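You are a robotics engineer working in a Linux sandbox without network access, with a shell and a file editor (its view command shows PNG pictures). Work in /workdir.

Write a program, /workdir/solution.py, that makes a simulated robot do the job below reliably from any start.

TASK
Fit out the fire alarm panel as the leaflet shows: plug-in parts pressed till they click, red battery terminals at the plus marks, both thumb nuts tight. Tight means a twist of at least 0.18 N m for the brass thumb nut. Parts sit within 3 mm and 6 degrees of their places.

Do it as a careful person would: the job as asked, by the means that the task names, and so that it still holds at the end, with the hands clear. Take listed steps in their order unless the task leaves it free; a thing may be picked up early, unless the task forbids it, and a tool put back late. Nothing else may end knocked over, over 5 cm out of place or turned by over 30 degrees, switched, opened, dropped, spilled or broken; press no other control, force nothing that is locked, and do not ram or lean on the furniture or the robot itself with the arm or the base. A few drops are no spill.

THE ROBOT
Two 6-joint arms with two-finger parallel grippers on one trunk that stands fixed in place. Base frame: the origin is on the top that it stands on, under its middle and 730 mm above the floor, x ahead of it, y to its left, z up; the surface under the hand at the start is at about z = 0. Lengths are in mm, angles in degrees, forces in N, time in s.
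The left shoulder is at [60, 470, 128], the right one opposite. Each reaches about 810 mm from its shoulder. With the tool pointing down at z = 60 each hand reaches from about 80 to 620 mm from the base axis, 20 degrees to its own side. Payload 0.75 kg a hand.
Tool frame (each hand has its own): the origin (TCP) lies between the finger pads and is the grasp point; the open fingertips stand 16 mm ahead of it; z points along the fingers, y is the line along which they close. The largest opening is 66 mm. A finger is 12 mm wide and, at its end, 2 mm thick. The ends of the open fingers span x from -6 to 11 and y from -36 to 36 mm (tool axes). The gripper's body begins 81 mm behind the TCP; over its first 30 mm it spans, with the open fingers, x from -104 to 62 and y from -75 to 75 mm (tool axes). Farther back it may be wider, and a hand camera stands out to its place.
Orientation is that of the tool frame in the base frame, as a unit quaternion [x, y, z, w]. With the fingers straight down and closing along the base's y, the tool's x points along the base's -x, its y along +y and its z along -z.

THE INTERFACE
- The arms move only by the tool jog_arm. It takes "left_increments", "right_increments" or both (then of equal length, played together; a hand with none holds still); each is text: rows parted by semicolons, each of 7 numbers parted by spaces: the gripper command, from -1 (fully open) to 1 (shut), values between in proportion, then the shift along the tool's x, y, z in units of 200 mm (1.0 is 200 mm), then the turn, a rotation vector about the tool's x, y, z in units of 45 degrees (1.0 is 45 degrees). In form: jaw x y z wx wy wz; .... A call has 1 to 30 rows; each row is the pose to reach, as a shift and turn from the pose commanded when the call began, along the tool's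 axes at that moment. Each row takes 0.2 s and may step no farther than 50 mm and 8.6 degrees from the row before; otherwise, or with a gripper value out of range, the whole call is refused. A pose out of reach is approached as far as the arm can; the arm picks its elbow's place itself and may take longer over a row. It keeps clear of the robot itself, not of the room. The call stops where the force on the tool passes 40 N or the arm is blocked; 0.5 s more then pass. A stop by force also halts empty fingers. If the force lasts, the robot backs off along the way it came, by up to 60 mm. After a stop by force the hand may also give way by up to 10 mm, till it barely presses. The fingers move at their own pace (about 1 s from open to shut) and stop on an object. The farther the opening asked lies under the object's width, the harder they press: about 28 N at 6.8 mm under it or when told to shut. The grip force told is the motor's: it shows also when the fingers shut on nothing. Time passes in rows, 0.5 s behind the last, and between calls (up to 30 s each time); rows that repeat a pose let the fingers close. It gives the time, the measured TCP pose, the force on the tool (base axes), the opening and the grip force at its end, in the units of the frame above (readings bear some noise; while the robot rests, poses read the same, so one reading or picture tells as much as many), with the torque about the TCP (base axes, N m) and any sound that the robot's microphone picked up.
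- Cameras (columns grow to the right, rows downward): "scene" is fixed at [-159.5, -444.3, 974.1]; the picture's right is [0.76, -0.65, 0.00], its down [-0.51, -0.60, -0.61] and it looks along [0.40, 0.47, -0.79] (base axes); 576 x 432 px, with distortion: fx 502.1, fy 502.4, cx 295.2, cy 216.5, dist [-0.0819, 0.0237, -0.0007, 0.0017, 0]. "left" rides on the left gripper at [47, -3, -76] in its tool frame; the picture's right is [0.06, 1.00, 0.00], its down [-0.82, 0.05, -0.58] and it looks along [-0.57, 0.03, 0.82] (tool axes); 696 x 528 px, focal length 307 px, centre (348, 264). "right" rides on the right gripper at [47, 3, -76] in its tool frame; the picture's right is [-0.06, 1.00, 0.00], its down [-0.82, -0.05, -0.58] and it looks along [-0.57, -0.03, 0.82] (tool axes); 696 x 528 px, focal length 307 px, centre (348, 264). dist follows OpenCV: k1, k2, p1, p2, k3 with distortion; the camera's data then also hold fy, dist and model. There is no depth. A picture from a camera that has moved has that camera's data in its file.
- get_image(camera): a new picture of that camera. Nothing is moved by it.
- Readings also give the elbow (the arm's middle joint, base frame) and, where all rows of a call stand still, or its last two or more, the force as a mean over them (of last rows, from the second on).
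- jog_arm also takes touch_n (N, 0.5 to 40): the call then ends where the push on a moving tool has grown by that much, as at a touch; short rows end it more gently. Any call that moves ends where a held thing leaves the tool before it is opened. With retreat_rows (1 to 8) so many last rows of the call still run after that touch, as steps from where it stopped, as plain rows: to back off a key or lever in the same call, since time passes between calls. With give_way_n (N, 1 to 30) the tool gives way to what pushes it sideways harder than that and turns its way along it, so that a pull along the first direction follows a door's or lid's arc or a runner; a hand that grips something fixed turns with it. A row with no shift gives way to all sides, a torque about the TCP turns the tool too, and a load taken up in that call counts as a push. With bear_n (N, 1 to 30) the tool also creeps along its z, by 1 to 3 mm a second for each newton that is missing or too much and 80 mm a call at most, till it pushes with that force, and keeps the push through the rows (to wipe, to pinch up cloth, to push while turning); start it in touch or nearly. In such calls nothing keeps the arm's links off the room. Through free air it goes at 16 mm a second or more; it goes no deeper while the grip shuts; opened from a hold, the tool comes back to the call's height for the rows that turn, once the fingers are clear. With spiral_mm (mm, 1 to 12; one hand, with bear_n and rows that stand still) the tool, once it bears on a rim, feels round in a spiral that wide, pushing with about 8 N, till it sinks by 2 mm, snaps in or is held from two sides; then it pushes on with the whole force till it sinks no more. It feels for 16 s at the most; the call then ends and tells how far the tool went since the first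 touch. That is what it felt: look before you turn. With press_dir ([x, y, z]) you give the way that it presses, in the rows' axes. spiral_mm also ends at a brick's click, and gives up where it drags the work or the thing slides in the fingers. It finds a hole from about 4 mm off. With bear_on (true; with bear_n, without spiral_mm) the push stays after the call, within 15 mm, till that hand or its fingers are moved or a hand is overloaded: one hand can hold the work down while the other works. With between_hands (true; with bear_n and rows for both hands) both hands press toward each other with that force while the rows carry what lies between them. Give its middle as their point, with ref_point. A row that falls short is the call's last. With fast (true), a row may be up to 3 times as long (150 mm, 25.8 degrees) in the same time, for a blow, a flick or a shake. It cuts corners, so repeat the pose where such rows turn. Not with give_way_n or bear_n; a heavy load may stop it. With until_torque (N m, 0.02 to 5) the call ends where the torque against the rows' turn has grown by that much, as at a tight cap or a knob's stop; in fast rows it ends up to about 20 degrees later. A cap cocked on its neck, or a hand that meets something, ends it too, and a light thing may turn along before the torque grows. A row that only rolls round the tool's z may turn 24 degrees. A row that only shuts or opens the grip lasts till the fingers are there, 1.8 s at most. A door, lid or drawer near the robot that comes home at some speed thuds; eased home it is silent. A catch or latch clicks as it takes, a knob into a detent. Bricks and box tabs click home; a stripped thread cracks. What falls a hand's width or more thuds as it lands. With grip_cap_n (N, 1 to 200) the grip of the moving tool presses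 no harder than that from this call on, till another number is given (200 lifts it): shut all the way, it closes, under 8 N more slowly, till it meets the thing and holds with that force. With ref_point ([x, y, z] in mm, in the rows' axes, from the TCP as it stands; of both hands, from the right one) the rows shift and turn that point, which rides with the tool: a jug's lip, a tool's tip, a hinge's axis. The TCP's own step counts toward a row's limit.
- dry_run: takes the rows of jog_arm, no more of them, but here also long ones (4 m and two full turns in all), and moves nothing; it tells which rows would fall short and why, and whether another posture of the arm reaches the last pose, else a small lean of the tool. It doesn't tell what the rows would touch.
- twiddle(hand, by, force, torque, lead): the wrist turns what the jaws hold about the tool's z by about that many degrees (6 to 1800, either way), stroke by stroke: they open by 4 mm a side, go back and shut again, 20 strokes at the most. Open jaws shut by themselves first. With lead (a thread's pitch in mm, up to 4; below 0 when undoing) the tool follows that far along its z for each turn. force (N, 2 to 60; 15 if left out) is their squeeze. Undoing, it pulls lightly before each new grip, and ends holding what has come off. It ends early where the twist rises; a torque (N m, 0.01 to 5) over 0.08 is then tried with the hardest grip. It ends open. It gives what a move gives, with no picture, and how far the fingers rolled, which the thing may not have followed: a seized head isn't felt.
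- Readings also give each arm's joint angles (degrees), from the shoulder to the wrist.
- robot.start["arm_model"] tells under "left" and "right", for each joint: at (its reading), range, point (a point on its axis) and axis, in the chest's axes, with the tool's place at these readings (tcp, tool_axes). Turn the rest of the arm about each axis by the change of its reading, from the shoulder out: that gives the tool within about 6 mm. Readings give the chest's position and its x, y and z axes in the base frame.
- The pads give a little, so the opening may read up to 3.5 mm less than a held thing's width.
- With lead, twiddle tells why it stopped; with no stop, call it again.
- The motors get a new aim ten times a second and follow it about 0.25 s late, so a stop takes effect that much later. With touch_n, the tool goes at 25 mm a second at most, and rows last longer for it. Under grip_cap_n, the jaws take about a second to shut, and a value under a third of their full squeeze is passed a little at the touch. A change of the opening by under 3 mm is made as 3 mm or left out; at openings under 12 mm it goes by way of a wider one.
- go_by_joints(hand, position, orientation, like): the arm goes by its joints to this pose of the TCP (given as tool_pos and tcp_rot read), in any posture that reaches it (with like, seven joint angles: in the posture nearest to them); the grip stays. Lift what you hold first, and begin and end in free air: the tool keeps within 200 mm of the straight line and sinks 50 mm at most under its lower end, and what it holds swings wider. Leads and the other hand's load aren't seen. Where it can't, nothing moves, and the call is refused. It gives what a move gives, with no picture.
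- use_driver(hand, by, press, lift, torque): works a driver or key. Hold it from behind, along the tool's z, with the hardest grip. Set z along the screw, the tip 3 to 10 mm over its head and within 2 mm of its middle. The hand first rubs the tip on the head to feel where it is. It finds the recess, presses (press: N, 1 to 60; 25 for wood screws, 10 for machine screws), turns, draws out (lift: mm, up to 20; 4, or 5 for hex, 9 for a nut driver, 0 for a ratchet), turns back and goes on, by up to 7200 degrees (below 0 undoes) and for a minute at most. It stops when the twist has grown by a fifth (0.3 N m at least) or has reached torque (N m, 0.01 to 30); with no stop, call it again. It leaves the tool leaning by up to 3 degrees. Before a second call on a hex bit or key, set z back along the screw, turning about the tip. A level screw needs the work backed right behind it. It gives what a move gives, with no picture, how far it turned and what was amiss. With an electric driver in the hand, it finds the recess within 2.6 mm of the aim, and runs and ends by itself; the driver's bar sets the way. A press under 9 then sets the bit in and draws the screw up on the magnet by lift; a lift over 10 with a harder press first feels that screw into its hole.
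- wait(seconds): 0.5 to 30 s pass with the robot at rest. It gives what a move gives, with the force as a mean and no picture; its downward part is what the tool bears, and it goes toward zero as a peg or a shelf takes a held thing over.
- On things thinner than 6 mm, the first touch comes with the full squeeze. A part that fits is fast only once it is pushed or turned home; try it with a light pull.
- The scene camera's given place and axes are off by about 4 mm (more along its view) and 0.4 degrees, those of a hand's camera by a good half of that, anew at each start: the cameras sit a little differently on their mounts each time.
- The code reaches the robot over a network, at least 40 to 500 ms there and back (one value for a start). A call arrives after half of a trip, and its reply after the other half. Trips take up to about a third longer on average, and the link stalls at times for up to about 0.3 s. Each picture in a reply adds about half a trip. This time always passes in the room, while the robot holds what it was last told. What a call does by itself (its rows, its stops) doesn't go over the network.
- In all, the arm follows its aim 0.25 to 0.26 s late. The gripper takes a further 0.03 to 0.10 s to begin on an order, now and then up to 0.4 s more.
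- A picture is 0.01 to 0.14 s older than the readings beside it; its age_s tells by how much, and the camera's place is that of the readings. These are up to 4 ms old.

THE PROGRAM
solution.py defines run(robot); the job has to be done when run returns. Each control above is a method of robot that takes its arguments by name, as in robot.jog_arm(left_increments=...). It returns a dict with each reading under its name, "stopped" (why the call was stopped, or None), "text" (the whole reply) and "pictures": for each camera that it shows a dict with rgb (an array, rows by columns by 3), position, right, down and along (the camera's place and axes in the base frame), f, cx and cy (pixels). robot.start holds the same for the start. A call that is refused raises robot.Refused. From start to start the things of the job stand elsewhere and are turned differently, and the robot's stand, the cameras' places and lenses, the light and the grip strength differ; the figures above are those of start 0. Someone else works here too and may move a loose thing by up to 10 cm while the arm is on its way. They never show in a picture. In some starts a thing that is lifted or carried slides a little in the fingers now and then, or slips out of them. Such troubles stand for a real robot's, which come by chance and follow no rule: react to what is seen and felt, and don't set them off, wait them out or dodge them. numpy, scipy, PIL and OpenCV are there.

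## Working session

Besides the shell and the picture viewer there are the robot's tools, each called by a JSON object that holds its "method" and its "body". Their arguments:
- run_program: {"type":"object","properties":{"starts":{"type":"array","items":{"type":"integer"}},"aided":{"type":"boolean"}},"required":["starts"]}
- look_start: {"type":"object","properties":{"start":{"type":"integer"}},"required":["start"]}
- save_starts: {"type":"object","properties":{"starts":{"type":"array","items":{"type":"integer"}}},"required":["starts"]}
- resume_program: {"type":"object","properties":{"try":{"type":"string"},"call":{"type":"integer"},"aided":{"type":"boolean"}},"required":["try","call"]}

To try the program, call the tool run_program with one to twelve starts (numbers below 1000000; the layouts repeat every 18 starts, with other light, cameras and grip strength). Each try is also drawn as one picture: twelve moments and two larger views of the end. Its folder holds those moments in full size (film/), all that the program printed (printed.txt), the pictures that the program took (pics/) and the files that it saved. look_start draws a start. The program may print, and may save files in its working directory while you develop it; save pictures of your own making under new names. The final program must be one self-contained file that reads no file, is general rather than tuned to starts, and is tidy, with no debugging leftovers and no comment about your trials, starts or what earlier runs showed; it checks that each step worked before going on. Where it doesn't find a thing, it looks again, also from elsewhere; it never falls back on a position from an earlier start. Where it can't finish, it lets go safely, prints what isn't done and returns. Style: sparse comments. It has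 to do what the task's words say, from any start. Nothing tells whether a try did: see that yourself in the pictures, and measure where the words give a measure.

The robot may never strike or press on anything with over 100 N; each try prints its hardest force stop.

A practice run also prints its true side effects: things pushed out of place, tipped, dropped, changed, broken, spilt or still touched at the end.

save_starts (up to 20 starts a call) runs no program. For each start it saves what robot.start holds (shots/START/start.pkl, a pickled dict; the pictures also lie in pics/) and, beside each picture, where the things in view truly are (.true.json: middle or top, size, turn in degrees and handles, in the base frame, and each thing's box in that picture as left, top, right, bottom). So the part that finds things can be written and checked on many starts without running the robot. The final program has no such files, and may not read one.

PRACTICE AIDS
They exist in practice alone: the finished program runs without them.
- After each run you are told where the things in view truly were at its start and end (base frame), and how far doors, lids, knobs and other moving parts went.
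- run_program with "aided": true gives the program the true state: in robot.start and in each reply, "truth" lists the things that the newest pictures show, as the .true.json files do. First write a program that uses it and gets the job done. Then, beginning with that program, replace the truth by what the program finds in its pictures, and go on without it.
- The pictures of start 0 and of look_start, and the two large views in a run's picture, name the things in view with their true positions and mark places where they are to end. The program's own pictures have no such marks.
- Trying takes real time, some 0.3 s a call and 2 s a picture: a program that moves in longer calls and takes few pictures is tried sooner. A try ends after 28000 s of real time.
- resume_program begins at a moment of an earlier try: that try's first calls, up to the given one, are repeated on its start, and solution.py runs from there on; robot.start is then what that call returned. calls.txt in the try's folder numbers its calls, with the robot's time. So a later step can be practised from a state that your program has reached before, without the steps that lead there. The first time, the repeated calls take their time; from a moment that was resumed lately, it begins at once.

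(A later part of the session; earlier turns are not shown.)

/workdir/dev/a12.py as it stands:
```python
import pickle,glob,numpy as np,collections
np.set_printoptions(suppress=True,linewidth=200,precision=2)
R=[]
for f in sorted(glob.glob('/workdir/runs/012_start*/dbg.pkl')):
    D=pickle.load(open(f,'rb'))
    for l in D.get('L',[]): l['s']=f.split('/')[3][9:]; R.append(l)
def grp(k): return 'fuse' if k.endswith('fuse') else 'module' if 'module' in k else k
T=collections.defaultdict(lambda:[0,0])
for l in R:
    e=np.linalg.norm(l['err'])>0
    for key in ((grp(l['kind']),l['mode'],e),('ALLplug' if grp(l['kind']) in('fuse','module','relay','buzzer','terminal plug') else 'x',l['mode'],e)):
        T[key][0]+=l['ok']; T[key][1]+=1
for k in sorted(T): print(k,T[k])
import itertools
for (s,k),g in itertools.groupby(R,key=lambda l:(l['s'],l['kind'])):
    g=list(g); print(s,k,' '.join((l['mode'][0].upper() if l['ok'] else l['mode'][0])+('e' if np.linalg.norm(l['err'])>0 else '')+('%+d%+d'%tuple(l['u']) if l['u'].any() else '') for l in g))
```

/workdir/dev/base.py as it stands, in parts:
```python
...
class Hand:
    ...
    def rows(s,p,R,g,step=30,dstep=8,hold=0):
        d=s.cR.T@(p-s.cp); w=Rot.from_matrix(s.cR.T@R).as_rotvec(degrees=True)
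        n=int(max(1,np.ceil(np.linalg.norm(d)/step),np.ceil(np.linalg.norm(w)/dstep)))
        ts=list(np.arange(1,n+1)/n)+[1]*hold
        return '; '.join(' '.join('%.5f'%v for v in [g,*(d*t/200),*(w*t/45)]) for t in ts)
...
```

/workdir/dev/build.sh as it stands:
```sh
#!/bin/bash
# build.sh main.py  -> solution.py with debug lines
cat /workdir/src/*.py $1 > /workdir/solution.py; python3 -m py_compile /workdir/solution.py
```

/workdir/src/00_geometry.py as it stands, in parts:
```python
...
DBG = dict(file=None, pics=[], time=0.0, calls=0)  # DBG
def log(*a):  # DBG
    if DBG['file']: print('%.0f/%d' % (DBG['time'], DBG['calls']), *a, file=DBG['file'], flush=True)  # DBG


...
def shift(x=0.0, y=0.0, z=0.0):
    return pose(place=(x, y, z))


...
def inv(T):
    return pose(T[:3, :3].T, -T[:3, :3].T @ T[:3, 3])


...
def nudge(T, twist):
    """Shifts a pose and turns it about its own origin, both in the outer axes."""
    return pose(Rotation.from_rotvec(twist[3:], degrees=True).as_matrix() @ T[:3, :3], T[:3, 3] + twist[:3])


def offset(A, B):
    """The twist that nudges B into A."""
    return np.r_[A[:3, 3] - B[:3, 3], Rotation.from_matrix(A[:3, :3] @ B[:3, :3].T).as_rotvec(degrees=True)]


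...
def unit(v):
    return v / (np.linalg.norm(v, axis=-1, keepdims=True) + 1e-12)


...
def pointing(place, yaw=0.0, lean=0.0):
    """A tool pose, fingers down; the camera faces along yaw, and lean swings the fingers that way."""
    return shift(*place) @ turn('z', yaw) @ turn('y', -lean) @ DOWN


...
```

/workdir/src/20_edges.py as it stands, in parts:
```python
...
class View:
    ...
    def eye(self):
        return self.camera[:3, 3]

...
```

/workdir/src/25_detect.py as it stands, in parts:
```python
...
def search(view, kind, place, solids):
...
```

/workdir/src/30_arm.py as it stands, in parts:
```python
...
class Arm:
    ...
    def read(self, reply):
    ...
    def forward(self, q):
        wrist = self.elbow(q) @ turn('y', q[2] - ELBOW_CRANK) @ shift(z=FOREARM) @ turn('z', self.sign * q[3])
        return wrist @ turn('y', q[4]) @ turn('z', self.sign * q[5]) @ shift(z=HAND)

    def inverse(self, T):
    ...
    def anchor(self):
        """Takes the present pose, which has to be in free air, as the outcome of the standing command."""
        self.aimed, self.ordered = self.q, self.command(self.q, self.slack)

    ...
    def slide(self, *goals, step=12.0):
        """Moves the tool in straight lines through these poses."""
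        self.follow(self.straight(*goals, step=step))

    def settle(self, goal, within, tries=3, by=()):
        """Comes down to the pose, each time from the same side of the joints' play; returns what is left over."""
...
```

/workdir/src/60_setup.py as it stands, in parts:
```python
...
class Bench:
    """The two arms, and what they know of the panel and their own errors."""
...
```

```bash
cd /workdir; grep -hE "SPIRAL|TRIAL .* spiral" runs/012_start*/log.txt | sed 's/  */ /g' | cut -c1-420 | head -50; grep -h -B4 -A6 "stopped: stopped in row 3" runs/012_start[147]/log.txt | sed 's/  */ /g' | cut -c1-260
```

```text
268/107 SPIRAL ['time_s: 267.7', 'left_tool_pos: [336.0, 120.0, 45.5]', 'left_tcp_rot: [0.015, 0.999, 0.019, 0.033]'] ["left joints allow a turn about the tool's z of: [230.0, -120.0]", 'the left tool went since the first touch: [-0.3, 0.0, 0.1]']
268/107 TRIAL brown fuse spiral OK u [0. 0.] in 0.0 dip 0.9 inset 1.5 f 1.0 err [0.12 0.22] | [-0. 0.54 2.07] [ 0. -1. 0.] | [-0.57 1.12 0.31] [-0. -1. 1.] | [ 0.35 0.49 -5.03] [-0. 0. 3.] | [0.24 0.07 1.05] 25s 
484/213 SPIRAL ['time_s: 484.4', 'left_tool_pos: [336.7, 148.4, 43.0]', 'left_tcp_rot: [0.029, 0.999, 0.024, 0.002]'] ["left joints allow a turn about the tool's z of: [220.0, -120.0]", 'the left tool went since the first touch: [0.2, 0.0, 0.0]']
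484/213 TRIAL orange fuse spiral OK u [0. 0.] in 0.0 dip 0.9 inset 1.0 f 2.5 err [0.01 0.02] | [-0.88 0.4 2.92] [-1. -1. 1.] | [-1.4 0.05 -0.69] [0. 1. 1.] | [ 0.57 -0.29 -5.31] [-0. 2. 4.] | [ 0.16 -0.02 -0.45] 25s 
862/414 SPIRAL ['time_s: 861.9', 'left_tool_pos: [336.4, 33.3, 44.0]', 'left_tcp_rot: [0.019, 1.0, 0.017, -0.001]'] ["left joints allow a turn about the tool's z of: [230.0, -110.0]", 'the left tool went since the first touch: [1.1, 0.1, 0.0]']
862/414 TRIAL relay spiral OK u [0. 0.] in 0.0 dip 1.3 inset 1.5 f 1.0 err [0.28 0.2 ] | [0.12 0.37 1.91] [-1. 0. 1.] | [-0.37 0.94 -0.48] [-1. 1. 1.] | [ 0.76 -0.14 -3.7 ] [-7. 2. 10.] | [-0.18 1.29 -0.02] 24s 
294/122 SPIRAL ['time_s: 293.8', 'left_tool_pos: [259.6, 437.5, 211.8]', 'left_tcp_rot: [-0.022, 1.0, -0.009, 0.003]'] ["right joints allow a turn about the tool's z of: [170.0, -170.0]", 'the right tool went since the first touch: [-1.4, -1.2, 0.4]']
294/122 TRIAL buzzer spiral OK u [0. 0.] in 0.0 dip 1.3 inset 1.5 f 1.0 err [ 0.2 -0.13] | [ 0.95 -0.62 1.59] [-1. 0. 1.] | [ 1.57 0.19 -2.43] [ 5. -0. -1.] | [ 0.69 -0.48 -5.21] [-1. 2. 1.] | [0.15 0.82 0.32] 24s 
322/143 SPIRAL ['time_s: 322.2', 'left_tool_pos: [257.2, 438.5, 208.8]', 'left_tcp_rot: [-0.026, 0.999, -0.018, 0.005]'] ["right joints allow a turn about the tool's z of: [110.0, -230.0]", 'the right tool went since the first touch: [-0.7, -0.6, 0.1]']
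322/143 TRIAL relay spiral OK u [0. 0.] in 0.0 dip 0.9 inset 1.0 f 2.5 err [-0.15 0.54] | [0.79 1.36 5.75] [-1. 1. 1.] | [-0.54 -0.44 -1.71] [ 0. -2. -0.] | [-0.46 0.35 -3.03] [9. 5. 6.] | [-0.02 -1.17 -1.33] 24s 
497/240 SPIRAL ['time_s: 497.0', 'left_tool_pos: [332.4, 26.2, 49.6]', 'left_tcp_rot: [-0.022, 1.0, -0.02, -0.001]'] ["left joints allow a turn about the tool's z of: [230.0, -110.0]", 'the left tool went since the first touch: [0.1, 1.2, -0.1]']
497/240 TRIAL relay spiral OK u [0. 0.] in 0.0 dip 1.3 inset 1.5 f 2.5 err [-0.48 0.46] | [-0.23 1.09 2.11] [-0. -0. 2.] | [ 0.32 0.54 -0.56] [0. 1. 2.] | [ 0.83 0.3 -3.58] [2. 2. 5.] | [ 1.32 -0.51 0.07] 24s 
770/401 SPIRAL ['time_s: 769.8', 'left_tool_pos: [444.7, 9.5, 50.4]', 'left_tcp_rot: [-0.019, 0.997, -0.013, 0.073]'] ["left joints allow a turn about the tool's z of: [230.0, -120.0]", 'the left tool went since the first touch: [1.0, -0.6, 0.0]']
770/401 TRIAL blue zone module spiral OK u [0. 0.] in 0.0 dip 1.3 inset 1.0 f 2.5 err [-0.24 -0.02] | [-0.18 -0.46 1.56] [ 2. -3. 0.] | [-0.5 0.39 -3.2 ] [ 3. -4. -1.] | [ 0.47 -0.6 -4.21] [-8. 7. 8.] | [-0.01 0.92 0.06] 24s 
1248/703 SPIRAL ['time_s: 1248.4', 'left_tool_pos: [446.7, 49.7, 48.8]', 'left_tcp_rot: [-0.014, 1.0, -0.011, -0.002]'] ["left joints allow a turn about the tool's z of: [220.0, -120.0]", 'the left tool went since the first touch: [0.4, 0.1, 0.0]']
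1248/703 TRIAL green zone module spiral OK u [0. 0.] in 0.0 dip 0.9 inset 1.0 f 2.5 err [-0.59 -0.29] | [-2.14 -0.05 -0.94] [ 1. -2. 1.] | [-1.57 0.62 -1.49] [-4. 4. -1.] | [-0.41 0.17 -4.93] [-2. 2. 0.] | [ 0.61 0.83 -0.29] 24s 
452/174 SPIRAL ['time_s: 451.6', 'left_tool_pos: [446.6, 19.4, 53.3]', 'left_tcp_rot: [-0.022, 0.998, -0.026, 0.059]'] ["left joints allow a turn about the tool's z of: [220.0, -120.0]", 'the left tool went since the first touch: [-1.0, 1.3, 0.2]']
452/174 TRIAL blue zone module spiral OK u [0. 0.] in 0.0 dip 0.9 inset 1.5 f 2.5 err [ 0.29 -0.17] | [-0.8 -1.05 1.62] [-5. 5. -1.] | [ 0.06 -0.32 0.75] [ 2. -3. 1.] | [ 0.19 0.68 -4.52] [-1. -1. 2.] | [-1. -0.25 0.2 ] 24s 
609/264 SPIRAL ['time_s: 608.7', 'left_tool_pos: [447.9, 56.8, 53.0]', 'left_tcp_rot: [-0.012, 1.0, -0.018, -0.011]'] ["left joints allow a turn about the tool's z of: [220.0, -130.0]", 'the left tool went since the first touch: [-0.5, 0.5, 0.1]']
609/264 TRIAL green zone module spiral OK u [0. 0.] in 0.0 dip 1.3 inset 1.0 f 2.5 err [0.34 0.58] | [0.96 0.05 5.32] [-1. 2. 1.] | [0.08 0.99 3.21] [0. 2. 1.] | [-0.34 0.47 -3.85] [-0. 1. 3.] | [ 0.62 0.61 -0.94] 24s 
781/367 SPIRAL ['time_s: 780.6', 'left_tool_pos: [447.9, 96.2, 49.5]', 'left_tcp_rot: [-0.022, 0.999, -0.017, -0.04]'] ["left joints allow a turn about the tool's z of: [210.0, -130.0]", 'the left tool went since the first touch: [0.1, 0.1, 0.1]']
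781/367 TRIAL yellow zone module spiral OK u [0. 0.] in 0.0 dip 1.3 inset 1.0 f 1.0 err [ 0.16 -0.29] | [1.93 0.63 3.35] [1. 1. 1.] | [-0.51 -0.66 -0.97] [-3. 2. 1.] | [ 0.2 0.17 -3.48] [-2. 3. -1.] | [0.22 0.42 0.45] 24s 
344/159 SPIRAL ['time_s: 344.0', 'left_tool_pos: [445.9, 85.5, 46.6]', 'left_tcp_rot: [0.017, 1.0, -0.021, 0.008]'] ["left joints allow a turn about the tool's z of: [210.0, -130.0]", 'the left tool went since the first touch: [0.7, 0.6, -0.1]']
344/159 TRIAL yellow zone module spiral OK u [0. 0.] in 0.0 dip 0.9 inset 1.5 f 1.0 err [-0.25 0.28] | [0.56 1.44 2.55] [-0. -1. 1.] | [-0.44 0.21 -2.16] [ 1. -1. 1.] | [ 0.16 0.56 -4.43] [-4. -1. 10.] | [-0.89 0.96 -0.29] 23s 
623/356 SPIRAL ['time_s: 623.4', 'left_tool_pos: [390.4, 124.7, 43.0]', 'left_tcp_rot: [0.002, 1.0, -0.011, -0.011]'] ["left joints allow a turn about the tool's z of: [210.0, -130.0]", 'the left tool went since the first touch: [0.1, 0.0, 0.0]']
623/356 TRIAL terminal plug spiral OK u [0. 0.] in 0.0 dip 0.9 inset 1.0 f 2.5 err [-0.24 0.05] | [0.36 0.59 2.06] [-0. -0. 1.] | [0.26 0.34 1.19] [1. 0. 1.] | [-0.43 -0.7 -2.92] [3. 3. 4.] | [ 0.28 -0.16 0.72] 23s 
782/456 SPIRAL ['time_s: 782.4', 'left_tool_pos: [330.8, 121.3, 44.5]', 'left_tcp_rot: [0.005, 1.0, -0.008, 0.014]'] ["left joints allow a turn about the tool's z of: [220.0, -120.0]", 'the left tool went since the first touch: [3.6, -0.8, -4.7]']
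782/456 TRIAL purple fuse spiral OK u [0. 0.] in 0.0 dip 0.9 inset 1.5 f 1.0 err [-0.27 -0.51] | [-0.74 -0.07 3.24] [0. 0. 1.] | [-1.75 0.67 -1.26] [-2. 2. 3.] | [ 1.63 0.06 -6.13] [-1. 5. 9.] | [0.81 0.29 0.37] 22s 
670/359 SPIRAL ['time_s: 669.8', 'left_tool_pos: [390.5, 91.9, 38.3]', 'left_tcp_rot: [0.728, 0.685, 0.019, -0.009]'] ["left joints allow a turn about the tool's z of: [130.0, -210.0]", 'the left tool went since the first touch: [-0.7, 0.6, 0.1]']
670/359 TRIAL terminal plug spiral OK u [0. 0.] in 0.0 dip 0.9 inset 1.0 f 2.5 err [ 0.12 -0.12] | [-0.15 0.43 1.09] [-1. -1. 1.] | [0.53 1.86 1.18] [3. 2. 0.] | [ 0.46 0.75 -3.14] [1. 0. 2.] | [-0.09 -0.03 0.36] 23s 
831/443 SPIRAL ['time_s: 831.2', 'left_tool_pos: [247.8, 447.7, 207.5]', 'left_tcp_rot: [0.02, 1.0, 0.013, -0.015]'] ["right joints allow a turn about the tool's z of: [180.0, -160.0]", 'the right tool went since the first touch: [-1.2, 0.0, 0.4]']
831/443 TRIAL buzzer spiral OK u [0. 0.] in 0.0 dip 1.3 inset 1.0 f 1.0 err [-0.19 -0.29] | [-0.51 -0.13 2.25] [ 1. -0. 1.] | [-0.46 0.19 -0.27] [-3. 0. -0.] | [-0.18 0.86 -5.16] [-1. -4. -2.] | [-0.84 0.56 -1.16] 21s 
495/235 panel 44 left 0.74 1000 doubt 0.7 tool [-0.23 0.24 1.1 -0.2 -0.18 -0.01]
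498/236 settle [-1.2 -2.22 -1.41 0.07 0.37 -0.53]
499/237 settle [-0.36 0.47 -0.57 0.11 -0.21 0.33]
501/238 settle [-0.48 0.43 0.01 -0.21 0.27 0.17]
518/240 stopped: stopped in row 3 (left hand): it sank and bears again, or is held from two sides; the commanded pose is now the measured one
518/240 TROUBLE the left arm was stopped in row 3 (left hand): it sank and bears again, or is held from two sides; the commanded pose is now the measured one
521/242 way 0 0
524/244 in hand 45 0.92 [-0.28 0.11 0.5 -0.22 -0.24 0.16] 0.86
527/245 settle [ 1.95 0.64 0.62 0.36 -0.28 -0.06]
529/246 settle [-0.78 0.12 0.6 -0.17 0.14 -0.32]
530/247 put [ 1.02 -0.08 0.57 0.13 -0.27 0.45] [-1.31 1.29 8.3 ]
--
635/323 panel 54 left 0.76 1193 doubt 0.8 tool [ 0.13 -0.64 -1.12 0.05 -0.29 -0.01]
637/324 settle [ 0.71 0.36 -3.49 0.36 0.13 0.17]
639/325 settle [-0.58 0.51 -3.26 0.12 0.25 -0.04]
640/326 settle [ 1.05 -0.58 4.34 -0.01 -0.28 -0.11]
647/328 stopped: stopped in row 3 (left hand): it sank and bears again, or is held from two sides; the commanded pose is now the measured one
647/328 TROUBLE the left arm was stopped in row 3 (left hand): it sank and bears again, or is held from two sides; the commanded pose is now the measured one
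649/330 way 0 0
653/332 in hand 55 0.99 [-0.05 0.15 -0. -0.08 -0.03 0.16] 0.97
656/333 settle [-0.71 0.46 -1.74 0.04 0.62 0.18]
657/334 put [ 0.81 -0.31 0.92 -0.06 -0.68 -0.19] [ 0.7 -0.6 1.6]
660/337 PLAN blue zone module left cost 0.6 18.0 32.0 [ 55. 314. 20.] (0, 0, 1) -> [55. 12. 9.8] True [ 22. 14. 110. 0. 45. 5.] [52. 53. 40. -7. 80. 56.]
--
944/538 panel 75 right 0.74 1019 doubt 0.7 tool [ 0.34 -0.43 -0.52 -0.02 -0.01 0.02]
946/539 settle [-1.9 1.66 -1.95 -0.15 0.18 0.38]
947/540 settle [ 0.41 -0.23 0.31 0.2 -0.04 -0.08]
948/541 settle [ 0.91 1.11 3.67 0.06 -0.04 0.19]
960/543 stopped: stopped in row 3 (right hand): it sank and bears again, or is held from two sides; the commanded pose is now the measured one
960/543 TROUBLE the right arm was stopped in row 3 (right hand): it sank and bears again, or is held from two sides; the commanded pose is now the measured one
962/545 way 310 0
973/548 in hand 76 0.84 [-0.09 0.05 0.37 -0.22 0.42 -0.05] 0.99
975/549 settle [-1.51 -0.42 -2.07 -0.36 0.14 -0.06]
976/550 put [ 1.63 -0.98 1.42 0.31 -0.11 0.03] [1.3 0.09 0.6 ]
980/553 PLAN buzzer right cost 0.2 22.0 36.0 [-270. 14. 13.] (0, 0, 1) -> [ 12. -20. 9.8] True [83. 33. 80. 0. 66. 44.] [53. 50. 47. 0. 82. -6.]
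```

```bash
cd /workdir; cat >> dev/a12.py <<'E'
print()
for l in R:
    if l['mode']=='straight' and not l['ok']:
        print(l['s'].rjust(2),grp(l['kind'])[:7].ljust(7),l['ok'],l['W'][0][:3],l['W'][1],l['F'][1].round(),l['miss'][:3])
E
python3 dev/a12.py | awk 'f{print} /^$/{f=1}' | sed 's/  */ /g'
```

```text
 0 fuse False [-0.13 0.13 1.54] [-0.67 1.23 -2.05 0.36 0.2 0.14] [0. 0. 3.] [ 0.15 -0.15 0.96]
 0 termina False [-0.66 1.68 1.12] [ 0.92 0.48 -0.84 -0.09 -0.05 0.2 ] [0. 1. 8.] [-1.68 -1.24 1.39]
 0 relay False [ 0.53 -0.54 5.85] [ 0.93 -0.57 -1.37 -0.31 0.04 0.01] [-0. 1. 3.] [-0.04 0.13 -3.35]
 1 termina False [-1.49 -0.25 3.25] [-0.26 -1.25 0.36 0.15 0.09 0.14] [ 1. 1. 10.] [-0.23 1.46 -0.74]
 1 termina False [0.95 0.72 0.34] [-0.21 -0.64 -0.56 -0.06 0.13 0.05] [-1. 0. 2.] [ 0.67 -0.94 2.15]
 1 fuse False [ 1.08 -1.15 0.36] [ 1.48 -1.08 -0.56 -0.26 -0.24 -0.09] [ 1. -2. 7.] [ 1.04 -1.13 2.15]
 1 fuse False [-0.15 -0.73 3.02] [ 0.45 0.63 -1.63 -0.16 0. -0.14] [ 0. -2. 10.] [-0.41 -0.8 -0.51]
 1 fuse False [ 0.48 -0.47 2.79] [-0.3 0.86 -1.86 -0.19 0.02 0.29] [ 0. -1. 3.] [-0.48 0.46 -0.28]
 1 fuse False [-0.32 1.91 1.82] [-0.42 1. -1.6 -0.03 0.2 0.11] [-1. -0. 2.] [ 0.38 -1.44 0.68]
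10 fuse co False [-1.08 0.29 2.03] [-0.93 0.2 -0.68 -0.18 0.24 0.56] [-1. -3. 8.] [-0.27 -1.04 0.45]
10 battery False [ 0.56 -0.91 3.01] [ 1.02 -0.16 -1.81 -0. -0.09 -0.12] [-0. 1. -1.] [-0.6 0.82 -0.49]
10 battery False [0.26 0.07 2.5 ] [-0.98 1.37 -1.29 0.09 0.15 0.25] [-0. 1. -2.] [-0.18 -0.2 -0.04]
10 thumb n False [-0.86 0.1 0.08] [-1.28 -0.11 -1.25 -0.16 0.36 -0.12] [-2. -2. 6.] [ 0.86 -0.1 2.41]
10 thumb n False [ 0.64 -0.08 2.6 ] [-0.38 0.37 -0.8 0.15 0.32 -0.08] [-1. -2. 10.] [-0.51 0.38 -0.1 ]
11 battery False [ 0.28 -0.4 1.26] [ 0.82 0.3 -0.83 0.06 -0.08 -0.21] [-1. -1. -3.] [-0.33 0.38 1.27]
11 battery False [-0.48 -0.31 -0.79] [-0.89 -0.32 -1.23 -0.29 0.07 0.2 ] [-1. -1. -2.] [0.51 0.15 3.27]
11 clamp b False [0.04 1.04 1.99] [ 0.95 -0.23 -1.6 0.02 -0.04 -0.09] [0. 0. 2.] [ 1.04 -0.03 0.52]
11 thumb n False [0.73 1.06 3.1 ] [ 0.81 1.03 1.75 0.18 -0.05 -0.27] [-0. -0. 8.] [-1.17 -0.53 -0.58]
11 thumb n False [-0.7 -0.15 4.24] [-0.77 -0.42 -1.26 -0.28 0. -0.19] [ 1. -5. 9.] [ 0.5 -0.51 -1.72]
12 battery False [-0.56 -1.23 -1.19] [-0.23 -0.57 -1.61 0.06 -0. 0.08] [-3. -2. -2.] [0.57 1.18 3.68]
12 battery False [ 0.93 -1.28 4.14] [-0.27 1.96 -0.88 0.22 -0.1 0.03] [ 1. -0. -2.] [-0.88 1.24 -1.67]
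12 battery False [-0.67 -1.07 -0.88] [-0.56 -1.21 -1.36 -0.1 0.14 0. ] [-0. -1. -1.] [0.71 1.06 3.36]
12 thumb n False [ 0.86 -0.88 3.75] [ 0.48 -0.57 -1.16 -0.22 0.25 -0.22] [-3. -4. 8.] [-0.84 0.88 -1.25]
12 thumb n False [0.37 0.3 3.12] [ 0.25 0.53 -2.06 0.39 0.09 -0.21] [-1. 0. 13.] [-0.45 0.16 -0.63]
 3 buzzer False [ 1.89 0.95 -1.68] [-0.91 -0.83 3.29 -0. 0.31 0.15] [-1. -0. 1.] [0.12 2.1 4.19]
 3 module False [ 0.12 0.54 -3.1 ] [ 0.88 -0.56 2.27 -0.04 -0.07 0.04] [-0. -0. 0.] [ 0.16 -1. 5.6 ]
 3 module False [-0.62 0.12 -2.1 ] [ 1.75 -0.31 4.62 -0.28 -0.28 0.26] [ 1. -1. 1.] [ 0.53 -0.19 4.61]
 3 module False [0.07 0.55 3.88] [ 0.11 -0.56 -1.91 -0.09 0.13 0.25] [0. 1. 2.] [-0.56 -0.92 -1.38]
 3 module False [-1.37 -0.97 4.36] [ 1.73 -0.11 -0.53 -0.23 0.09 0.23] [-3. 2. 2.] [ 1.39 1.02 -1.87]
 3 module False [1.25 0.5 6.47] [ 1.4 -1.24 -0.84 -0.24 -0.04 0.2 ] [-1. 1. 7.] [-0.75 -0.53 -3.96]
 4 relay False [-0.01 -1.13 2.63] [-0.34 -0.23 -0.92 0.26 0.07 0.12] [-0. 2. 3.] [-0.42 -0.53 -0.13]
 4 module False [-0.02 0.02 1.36] [ 0.26 -0.69 -1.98 -0.03 0.13 0.08] [-4. 4. 5.] [ 0.09 -0.24 1.16]
 4 module False [-0.67 -0.17 -2.72] [-1.33 0.39 -0.68 0.37 0.37 0.2 ] [-5. 4. 0.] [0.69 0.18 5.22]
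 4 module False [-0.31 -0.05 7.64] [ 0.46 -0.12 -2.05 -0.05 0.06 -0.07] [0. 1. 1.] [ 0.31 -0. -5.14]
 4 module False [-0.15 -1.31 5.12] [-0.42 -0.8 -2.03 -0.16 0.2 0.45] [-4. 3. 1.] [ 0.49 0.73 -2.61]
 4 module False [-0.54 0.83 1.4 ] [-0.1 -0.74 -1.93 0.01 -0.12 -0.13] [1. 0. 5.] [ 0.55 -0.78 1.11]
 4 module False [-0.26 0.77 1.13] [ 0.24 -2.39 0.74 -0.35 -0.31 -0.4 ] [ 2. -2. 6.] [ 0.6 -0.64 1.38]
 5 module False [-0.71 -1.82 8.41] [-0.58 -0.67 -2.23 0.11 0.38 0.18] [-6. 6. 4.] [ 0.72 1.66 -5.92]
 5 module False [-0.06 0.28 3.19] [ 3.5 -1.19 0.44 -0.29 -0.1 0.21] [ 1. -2. 7.] [ 0.44 0.43 -0.69]
 5 module False [-1.2 0.02 2.64] [ 0.53 0.31 -1.75 -0.09 -0.1 -0.25] [-1. 1. 1.] [-1.19 0.04 -0.14]
 7 module False [ 0.36 -0. 2.49] [ 0.48 -0.59 -0.53 -0.12 0.11 -0.1 ] [-0. 2. 3.] [-0.01 0.15 0.01]
 7 module False [-0.68 0.6 1.29] [-0.19 -0.84 -2.16 -0.11 -0.18 0.03] [-0. 1. 2.] [ 0.65 -0.53 1.21]
 7 termina False [-0.26 1.16 3.2 ] [ 0.18 2.36 0.97 0.34 -0.2 -0.55] [ 4. 4. 10.] [ 1.15 0.22 -0.7 ]
 7 buzzer False [-0.33 -2.55 0.52] [-2.2 -2.08 -0.37 -0.29 -0.05 0.58] [2. 0. 6.] [2.39 0.93 1.98]
 7 buzzer False [-0.58 -0.2 3.72] [ 0.65 0.28 -0.86 0.07 0.15 -0.19] [-0. 2. 1.] [ 0.45 -0.39 -1.22]
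 8 termina False [-0. -0.35 2.17] [-0.54 -0.4 -0.67 -0.09 0.06 0.12] [ 2. 1. 12.] [-0.34 -0.01 0.34]
 8 buzzer False [-0.87 0.41 2.49] [ 0.4 0.53 -0.26 -0.24 0.08 -0.05] [-1. -0. 0.] [0.82 0.51 0.01]
 8 buzzer False [-0.65 -0.13 -0.66] [ 0.83 1.39 -1.83 0.15 -0.21 0.41] [ 2. -2. 7.] [0.22 0.49 3.16]
 9 battery False [ 0.12 -0.43 2.38] [-0.73 1.47 -1.49 0.13 -0.02 0.07] [-0. -0. -2.] [-0.07 0.55 0.09]
 9 battery False [-0.47 0.07 0.77] [-1.8 0.95 -2.02 0.11 0.4 0.61] [-2. -2. -1.] [ 0.57 -0.15 1.68]
 9 battery False [ 0.18 -0.46 1.23] [-0.99 1.44 -1.28 0.04 0.02 -0.02] [ 1. -1. 1.] [-0.31 0.54 1.34]
 9 battery False [-0.5 -0.94 -0.76] [-0.07 1.05 -1.64 0.29 0.01 0.1 ] [ 0. 1. -2.] [0.51 0.69 3.25]
 9 battery False [-0.07 -0.25 1.1 ] [ 0.24 -0.3 -2.24 -0.07 0.11 -0.06] [ 0. -1. -1.] [0.04 0.24 1.42]
 9 clamp b False [ 0.42 -0.2 -0.47] [ 0.65 -0. -2.09 -0.27 -0.02 -0.13] [ 1. -2. 0.] [0.18 0.41 2.97]
 9 thumb n False [-0.56 1.22 4.7 ] [ 1.13 1.48 3.27 0.32 -0.58 -0.1 ] [-0. 2. 14.] [ 1.09 -0.78 -2.19]
 9 thumb n False [-0.29 -0.11 3.05] [ 0.28 0.36 -1.24 -0.03 -0.01 -0.21] [-1. -0. 8.] [ 0.29 -0.05 -0.56]
```

```bash
cd /workdir; ls runs/012_start3; sed -n 1,12p runs/012_start3/calls.txt | cut -c1-300; grep -n -A42 "PLAN buzzer.*True" runs/012_start3/log.txt | sed 's/  */ /g' | cut -c1-250 | head -60; ls dev
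```

```text
calls.txt
dbg.pkl
film
film.png
log.txt
pics
printed.txt
solution.py
1 3.1 s jog_arm
2 5.0 s jog_arm
3 5.2 s get_image
4 7.5 s jog_arm
5 7.7 s get_image
6 11.1 s jog_arm
7 11.3 s get_image
8 16.0 s jog_arm
9 16.2 s get_image
10 19.8 s jog_arm
11 20.0 s get_image
12 26.0 s jog_arm
65:176/58 PLAN buzzer right cost 0.0 22.0 36.0 [-245. -36. 13.] (0, 0, 1) -> [ 12. -20. 9.8] True [81. 26. 93. -4. 59. 4.] [55. 50. 47. -4. 81. -3.]
66-176/58 way 0 -70
67-182/60 hover 20 [0.85 0.93 1. 0.04] [ 1.44 -0.25 -0.39 -0.48 0.33 -3.28]
68-186/61 settle [-0.31 -0.49 -2.66 -0.11 0.12 0.28]
69-187/62 settle [-0.64 -0.41 -0.61 -0.25 -0.25 -0.41]
70-187/62 at grip [-0.64 -0.41 -0.61 -0.25 -0.25 -0.41] [ 0. -0.1 2.1]
71-188/63 gap 19.8 22.0
72-190/64 way 70 0
73-193/66 in hand 21 0.99 [-0.03 0.04 -0.26 -0.05 1.34 -0.03] 0.95
74-193/66 panel 21 right 0.82 950 doubt 0.8 tool [ 0.13 -0.87 -0.68 -0.02 -0.06 0.04]
75-196/67 settle [ 1.18 1.21 4.22 0.34 -0.56 0.11]
76-197/68 settle [ 0.86 -2.06 -1.26 0.04 -0.03 -0.19]
77-199/69 settle [ 0.12 2.1 4.19 0.08 -0. 0.09]
78-201/70 TRIAL buzzer straight FAIL u [0. 0.] in 0.0 dip 0.9 inset 1.5 f 1.0 err [ 0. -0.] | [ 1.89 0.95 -1.68] [1. 0. 1.] | [-0.91 -0.83 3.29] [-1. -0. 1.] | [-0. 0.31 0.15] 7s 
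79-204/72 settle [ 0.73 -0.24 -2.56 -0.36 0.25 -0.12]
80-206/73 settle [-0.5 -1.04 -0.99 0.01 0.04 0.12]
81-207/74 settle [ 1.8 1.03 5.11 0.46 -0.28 -0.06]
82-212/77 TRIAL buzzer touch FAIL u [-1. 1.] in -1.1 dip 0.9 inset 1.0 f 1.0 err [-0. -0.] | [ 2.89 -2.04 -2.65] [-0. -0. 2.] | [ 0.73 -0.71 2.47] [2. 1. 1.] | [-3.56 4.7 11.67] [-1. -1. 0.] | [-1.08 5.68 -0.78] [ 5. -1. -1.] | [-5.99 -5.11 -0.33] 9s
83-214/80 in hand 22 0.96 [ 0.05 0.04 -0.04 -0.08 0.2 -0.02] 0.93
84-214/80 panel 22 right 0.78 925 doubt 0.8 tool [ 0.04 -0.77 -0.87 -0.03 -0.1 0.05]
85-217/81 settle [-0.07 0.23 -1.79 -0.12 0.65 -0.2 ]
86-219/82 settle [ 0.35 0.21 -2.23 -0.18 0.11 0.2 ]
87-220/83 settle [-0.63 0.38 -2.51 0. 0.05 -0.12]
88-224/86 TRIAL buzzer free OK u [1. 1.] in 0.9 dip 1.3 inset 1.0 f 1.0 err [ 0. -0.] | [-1. -0.25 5.01] [-1. 0. 2.] | [-1.05 -0.85 -2.16] [-0. -0. 1.] | [ 0.93 0.57 -2.97] [-1. -1. 1.] | [ 0.7 0.43 -3.59] [-3. -1. 2.] | [-8.73 7.98 0.86] 10s 
89-228/88 settle [ 0.37 0.14 6.05 0.41 -0.15 -0.22]
90-230/89 settle [ 0.31 -1.48 -9.65 -0.6 0.21 0.13]
91-231/90 settle [ 0.6 0.43 4.29 0.28 -0.38 0.03]
92-235/93 TRIAL buzzer touch OK u [-1. -1.] in -0.9 dip 1.3 inset 1.5 f 1.0 err [ 0.38 -0.51] | [ 2.63 0.65 -1.8 ] [-1. 0. -0.] | [ 1.06 0.75 -5.79] [-3. 1. 2.] | [-0.24 1.15 -5.91] [1. 0. 6.] | [ 0.15 1.14 -5.64] [8. 1. 0.] | [ 9.18 -8.85 0.42] 10s 
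93-239/95 settle [ 1.46 0.95 -1.04 0. 0.07 -0.26]
94-240/96 settle [-1.81 -0.51 -3.18 -0.39 0.43 0.21]
95-242/97 settle [ 1.17 -0.63 -0.45 -0.07 0.06 -0.07]
96-244/98 TRIAL buzzer straight OK u [0. 0.] in 0.0 dip 0.9 inset 1.0 f 1.0 err [ 0.25 -0.35] | [ 0.28 -1.68 2.95] [-0. 0. 1.] | [-0.12 -1.46 -3.13] [-1. 0. 2.] | [-0.32 -0.19 0.11] 7s 
97-247/100 settle [-0.3 1.13 -0.26 0.13 -0.19 -0.28]
98-248/101 settle [ 0.8 -1.19 -1.34 -0.23 -0.03 -0.08]
99-249/102 settle [-0.09 0.65 1.24 0.02 0.01 0.27]
100-254/105 TRIAL buzzer touch FAIL u [1. 1.] in 0.9 dip 1.3 inset 1.0 f 1.0 err [-0. 0.] | [-0.46 -0.6 1.27] [-0. 0. 1.] | [-1.47 -1.8 0.53] [-0. -0. 1.] | [1.39 4.54 1.06] [-0. 0. -1.] | [ 2.46 4.89 -1.42] [-0. 0. 5.] | [-8.31 7.78 0.48] 9s 
101-257/108 in hand 23 0.97 [ 0.08 -0. 0.02 0.04 0.5 -0. ] 0.92
102-257/108 panel 23 right 0.80 925 doubt 0.8 tool [ 0.88 -0.94 -0.73 -0.1 -0.2 -0. ]
103-260/109 settle [-0.2 -0.07 3.45 0.43 -0.18 0.14]
104-261/110 settle [ 1.48 1.36 2.46 0.12 -0.06 0.13]
105-262/111 settle [ 0.17 0.47 0.56 0.19 -0.12 -0.19]
106-267/114 TRIAL buzzer free FAIL u [-1. -1.] in -0.9 dip 1.3 inset 1.5 f 1.0 err [-0.19 0.35] | [1.85 1.93 1.94] [-4. 0. 1.] | [-0.36 1.82 1.82] [ 7. -1. -1.] | [-3.2 -2.17 -0.92] [-1. 0. 1.] | [-3.3 -3.69 -1.19] [-4. 1. 8.] | [ 8.87 -7.97 0.93] 10
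107-270/117 in hand 24 0.96 [ 0.13 0.1 -0.14 -0.21 0.16 0.06] 0.93
a12.py
base.py
build.sh
bundle.py
data.py
edge0.py
fake.py
fitfinger.py
fitmisc.py
fitpanel.py
fitparts.py
main_lab.py
main_part.py
main_stiff.py
main_survey.py
mont.py
show.py
t1.py
t2.py
t3.py
t4.py
t5.py
t_det.py
t_plan.py
t_world.py
util.py
```

```bash
cd /workdir; cat > /tmp/s.py <<'E'
import re,glob,numpy as np
np.set_printoptions(suppress=True,linewidth=200,precision=2)
for f in sorted(glob.glob('/workdir/runs/012_start*/log.txt')):
    seqs=[];cur=[]
    for l in open(f):
        m=re.search(r'settle \[(.*)\]',l)
        if m: cur.append(np.array(m.group(1).split(),float))
        elif cur: seqs.append(cur);cur=[]
    out=[]
    for k in range(3):
        a=np.array([s[k] for s in seqs if len(s)>k]); out.append('%d n=%d mean %s sd %s'%(k,len(a),a.mean(0)[:3].round(1),a.std(0)[:3].round(1)))
    print(f.split('/')[3],' | '.join(out))
E
python3 /tmp/s.py; cat dev/main_stiff.py | head -60; sed -n 60,100p runs/012_start3/calls.txt | tr '\n' ';'
```

```text
012_start0 0 n=50 mean [-0.1  0.3 -1.3] sd [1.2 0.9 1.6] | 1 n=40 mean [-0.   0.2 -0.4] sd [0.9 0.6 1.6] | 2 n=31 mean [ 0.2 -0.3  0.2] sd [0.8 0.5 1.3]
012_start1 0 n=52 mean [ 0.1  0.3 -1.3] sd [1.3 1.2 1.7] | 1 n=44 mean [-0.2  0.3 -0.5] sd [0.9 0.8 1.3] | 2 n=33 mean [0.1 0.1 0.3] sd [0.8 0.9 1.2]
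012_start10 0 n=27 mean [-0.2 -0.  -2. ] sd [1.2 1.3 2.4] | 1 n=24 mean [-0.1 -0.3 -0.3] sd [1.  0.7 1.7] | 2 n=16 mean [-0.  -0.2  0.4] sd [0.5 0.7 1.1]
012_start11 0 n=23 mean [ 0.2 -0.5 -1.6] sd [0.9 1.  2.6] | 1 n=18 mean [-0.4 -0.1 -0.3] sd [0.6 0.7 1.8] | 2 n=16 mean [0.2 0.3 1.4] sd [0.6 0.5 1.8]
012_start12 0 n=28 mean [-0.3 -0.1 -0.9] sd [1.1 1.3 2.1] | 1 n=26 mean [-0.3 -0.4 -0.5] sd [0.8 0.8 2.2] | 2 n=21 mean [0.1 0.5 0.2] sd [0.9 0.8 2. ]
012_start2 0 n=66 mean [-0.  -0.  -0.9] sd [1.  0.9 1.9] | 1 n=53 mean [ 0.1  0.1 -0.2] sd [0.9 0.7 1.6] | 2 n=41 mean [-0.  -0.1  0.2] sd [0.8 0.8 1.6]
012_start3 0 n=73 mean [ 0.3 -0.2  0.8] sd [1.  0.9 2.5] | 1 n=63 mean [ 0.   0.  -0.4] sd [0.9 0.9 2.8] | 2 n=55 mean [0.1 0.1 0.2] sd [1.  0.8 3.8]
012_start4 0 n=86 mean [ 0.1 -0.  -0.5] sd [1.  0.9 2.8] | 1 n=67 mean [-0.2  0.2 -0.4] sd [0.7 0.6 2.5] | 2 n=60 mean [ 0.1 -0.1 -0. ] sd [0.7 0.6 2.5]
012_start5 0 n=52 mean [ 0.5  0.1 -0.2] sd [1.3 1.  2.6] | 1 n=41 mean [-0.1  0.1 -0.2] sd [1.2 0.9 2.4] | 2 n=34 mean [ 0.   0.2 -0. ] sd [1.2 0.9 2.2]
012_start7 0 n=73 mean [ 0.3  0.1 -0.4] sd [1.1 0.9 2. ] | 1 n=65 mean [-0.1  0.  -0.2] sd [0.9 1.  2. ] | 2 n=54 mean [ 0.  -0.   0.2] sd [0.9 0.8 1.5]
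012_start8 0 n=52 mean [ 0.   0.2 -0.8] sd [0.9 0.9 1.9] | 1 n=38 mean [ 0.2  0.1 -0.1] sd [0.6 0.6 1.2] | 2 n=31 mean [-0.1 -0.1  0.1] sd [0.5 0.7 1.4]
012_start9 0 n=47 mean [ 0.2 -0.1 -0.9] sd [1.  1.3 2.6] | 1 n=44 mean [-0.  -0.1 -0.3] sd [0.6 0.6 1.6] | 2 n=34 mean [0.1 0.1 0.6] sd [0.7 0.5 1.5]
def run(robot):
    b=Bench(robot); a=b.left; L=[]; cmd=[a.forward(a.q)]; old=a.jog
    def jog(rows,**o):
        cmd[0]=cmd[0]@nudge(np.eye(4),rows[-1]); r=old(rows,**o)
        if a.stopped: print(a.stopped); cmd[0]=a.forward(a.q)
        L.append(dict(tag=tag[0],q=a.q,qc=a.inverse(cmd[0]),F=a.force,M=r['left_ft_torque'],mean=r.get('left_mean force'))); return r
    tag=['go']; a.jog=jog; a.opening=0
    def to(qc,n=1): a.jog([offset(inv(cmd[0])@a.forward(qc),np.eye(4))]*n)
    print(robot.dry_run(left_increments='-1 0.7 0.1 1.2 0 0 0')['text'][-400:])
    for k,p in enumerate(((330,410,0),(560,520,0),(150,40,0))):
        tag[0]='go'; a.slide(pointing((p[0],p[1],120)),pointing((p[0],p[1],60)),step=25); q0=a.inverse(cmd[0]); tag[0]='ramp%d'%k
        for d in np.r_[np.arange(0.12,1.5,0.12),np.arange(1.32,-0.7,-0.12),np.arange(-0.48,0.9,0.12)]: to(q0+d*np.array([0.4,-1,-1,0.7,0.7,0.7]))
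        tag[0]='go'; a.slide(pointing((p[0],p[1],40)),pointing((p[0],p[1],24))); T0=cmd[0].copy(); tag[0]='press%d'%k
        for d in (*range(2,34,2),26,18,10,2):
            to(a.inverse(shift(z=-d)@T0),2)
            if a.force[2]>27: break
        tag[0]='go'; to(a.inverse(shift(z=10)@T0)); a.slide(pointing((p[0],p[1],120)),step=25)
    pickle.dump(L,open('L.pkl','wb'))
60 187.2 s jog_arm;61 188.5 s jog_arm;62 189.6 s jog_arm;63 193.4 s jog_arm;64 193.6 s get_image;65 195.9 s jog_arm;66 197.2 s jog_arm;67 198.7 s jog_arm;68 200.6 s jog_arm;69 202.1 s jog_arm;70 204.3 s jog_arm;71 205.6 s jog_arm;72 207.0 s jog_arm;73 208.5 s jog_arm;74 210.0 s jog_arm;75 211.5 s jog_arm;76 213.0 s jog_arm;77 214.5 s jog_arm;78 214.7 s get_image;79 217.3 s jog_arm;80 218.6 s jog_arm;81 219.9 s jog_arm;82 221.3 s jog_arm;83 222.8 s jog_arm;84 224.1 s jog_arm;85 225.6 s jog_arm;86 228.4 s jog_arm;87 229.7 s jog_arm;88 231.1 s jog_arm;89 232.6 s jog_arm;90 234.1 s jog_arm;91 235.4 s jog_arm;92 236.9 s jog_arm;93 239.1 s jog_arm;94 240.4 s jog_arm;95 241.7 s jog_arm;96 243.6 s jog_arm;97 245.1 s jog_arm;98 246.8 s jog_arm;99 248.1 s jog_arm;100 249.4 s jog_arm;
```

```bash
cd /workdir
cat > dev/main_dyn.py <<'E'
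def run(robot):
    b=Bench(robot); a=b.left; L=[]; cmd=[a.forward(a.q)]; old=a.jog; tag=['go']
    def note(): L.append(dict(tag=tag[0],q=a.q,qc=a.inverse(cmd[0]),F=a.force,t=DBG['time'],T=a.forward(a.q),C=cmd[0]))
    def jog(rows,**o):
        cmd[0]=cmd[0]@nudge(np.eye(4),rows[-1]); old(rows,**o); note()
    a.jog=jog
    def to(Ts): a.jog([offset(inv(cmd[0])@T,np.eye(4)) for T in Ts])
    def wait(s): a.read(robot.wait(seconds=s)); note()
    k=int(abs(robot.start['left_tool_pos'][0])*10)%2
    for p,yaw in ((((445,60,110),0),((335,130,110),0)),(((445,60,110),-90),((330,400,110),0)))[k]:
        tag[0]='go'; a.slide(pointing((p[0],p[1],200),yaw),pointing(p,yaw),step=25); T0=cmd[0].copy()
        r=unit(np.array([p[0]-a.shoulder[0],p[1]-a.shoulder[1],0])); 
        for name,d,D in (('z',np.array([0,0,1.]),15),('r',r,8),('t',np.cross([0,0,1],r),8)):
            for n in (1,2,4,8,15,30) if name=='z' else (1,3,8):
                for rep in range(3 if n<15 else 2):
                    tag[0]=(p,name,n,'up'); to([shift(*d*D*s)@T0 for s in (.25,.5,.75,1,1)])
                    tag[0]=(p,name,n,'down'); to([shift(*d*D*(1-(i+1)/n))@T0 for i in range(n)])
                    tag[0]=(p,name,n,'wait'); wait(0.5)
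                    if rep==0: tag[0]=(p,name,n,'wait2'); wait(2)
        a.anchor()
    pickle.dump(L,open('L.pkl','wb'))
E
dev/build.sh dev/main_dyn.py
```

```text
(no output)
```

{"method": "run_program", "body": {"starts": [3,0]}}

```text
start 3: the program ran to its end; ended at 401 s after 230 calls; force stops 0; side effects: none; picture: runs/013_start3/film.png
truly, at the start (base frame, mm): standby battery middle [406.0, -231.0, 29.0], turned -134.0 degrees; standby battery middle [537.0, -284.0, 29.0], turned -154.0 degrees; red clamp bar middle [214.0, -263.0, 5.0], turned -86.0 degrees; red zone module middle [399.0, 232.0, 9.0], turned -146.0 degrees; green terminal plug middle [129.0, 191.0, 8.0], turned -15.0 degrees; yellow zone module middle [484.0, 274.0, 9.0], turned -149.0 degrees; green terminal plug middle [219.0, 29.0, 8.0], turned 145.0 degrees; green zone module middle [397.0, 449.0, 9.0], turned 161.0 degrees; green terminal plug middle [263.0, 31.0, 8.0], turned -146.0 degrees; blue zone module middle [211.0, 232.0, 9.0], turned -65.0 degrees; green terminal plug middle [203.0, -79.0, 8.0], turned -95.0 degrees; purple fuse middle [574.0, 344.0, 6.0], turned 37.0 degrees; orange fuse middle [462.0, 347.0, 6.0], turned 132.0 degrees; brown fuse middle [296.0, 363.0, 6.0], turned -61.0 degrees; white relay middle [318.0, 293.0, 11.0], turned -165.0 degrees; white relay middle [204.0, 315.0, 11.0], turned -84.0 degrees
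truly, at the end (base frame, mm): standby battery middle [406.0, -231.0, 29.0], turned -134.0 degrees; standby battery middle [537.0, -284.0, 29.0], turned -154.0 degrees; red clamp bar middle [214.0, -263.0, 5.0], turned -86.0 degrees; red zone module middle [399.0, 232.0, 9.0], turned -146.0 degrees; green terminal plug middle [129.0, 191.0, 8.0], turned -15.0 degrees; yellow zone module middle [484.0, 274.0, 9.0], turned -149.0 degrees; green terminal plug middle [219.0, 29.0, 8.0], turned 145.0 degrees; green zone module middle [397.0, 449.0, 9.0], turned 161.0 degrees; green terminal plug middle [263.0, 31.0, 8.0], turned -146.0 degrees; blue zone module middle [211.0, 232.0, 9.0], turned -65.0 degrees; green terminal plug middle [203.0, -79.0, 8.0], turned -95.0 degrees; purple fuse middle [574.0, 344.0, 6.0], turned 37.0 degrees; orange fuse middle [462.0, 347.0, 6.0], turned 132.0 degrees; brown fuse middle [296.0, 363.0, 6.0], turned -61.0 degrees; white relay middle [318.0, 293.0, 11.0], turned -165.0 degrees; white relay middle [204.0, 315.0, 11.0], turned -84.0 degrees

start 0: the program ran to its end; ended at 461 s after 230 calls; force stops 0; side effects: none; picture: runs/013_start0/film.png
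truly, at the start (base frame, mm): standby battery middle [426.0, -213.0, 29.0], turned -86.0 degrees; standby battery middle [438.0, -320.0, 29.0], turned 113.0 degrees; red clamp bar middle [335.0, -273.0, 5.0], turned -78.0 degrees; red zone module middle [250.0, 251.0, 9.0], turned -86.0 degrees; green terminal plug middle [123.0, 151.0, 8.0], turned -147.0 degrees; yellow zone module middle [202.0, 421.0, 9.0], turned 10.0 degrees; green terminal plug middle [225.0, 95.0, 8.0], turned 14.0 degrees; green zone module middle [424.0, 292.0, 9.0], turned 109.0 degrees; green terminal plug middle [182.0, 168.0, 8.0], turned 94.0 degrees; blue zone module middle [361.0, 490.0, 9.0], turned 147.0 degrees; green terminal plug middle [201.0, 49.0, 8.0], turned -13.0 degrees; purple fuse middle [553.0, 421.0, 6.0], turned 35.0 degrees; orange fuse middle [492.0, 272.0, 6.0], turned -148.0 degrees; brown fuse middle [333.0, 308.0, 6.0], turned 118.0 degrees; white relay middle [288.0, 320.0, 11.0], turned 90.0 degrees; white relay middle [582.0, 315.0, 11.0], turned -14.0 degrees
truly, at the end (base frame, mm): standby battery middle [426.0, -213.0, 29.0], turned -86.0 degrees; standby battery middle [438.0, -320.0, 29.0], turned 113.0 degrees; red clamp bar middle [335.0, -273.0, 5.0], turned -78.0 degrees; red zone module middle [250.0, 251.0, 9.0], turned -86.0 degrees; green terminal plug middle [123.0, 151.0, 8.0], turned -147.0 degrees; yellow zone module middle [202.0, 421.0, 9.0], turned 10.0 degrees; green terminal plug middle [225.0, 95.0, 8.0], turned 14.0 degrees; green zone module middle [424.0, 292.0, 9.0], turned 109.0 degrees; green terminal plug middle [182.0, 168.0, 8.0], turned 94.0 degrees; blue zone module middle [361.0, 490.0, 9.0], turned 147.0 degrees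; green terminal plug middle [201.0, 49.0, 8.0], turned -13.0 degrees; purple fuse middle [553.0, 421.0, 6.0], turned 35.0 degrees; orange fuse middle [492.0, 272.0, 6.0], turned -148.0 degrees; brown fuse middle [333.0, 308.0, 6.0], turned 118.0 degrees; white relay middle [288.0, 320.0, 11.0], turned 90.0 degrees; white relay middle [582.0, 315.0, 11.0], turned -14.0 degrees
```

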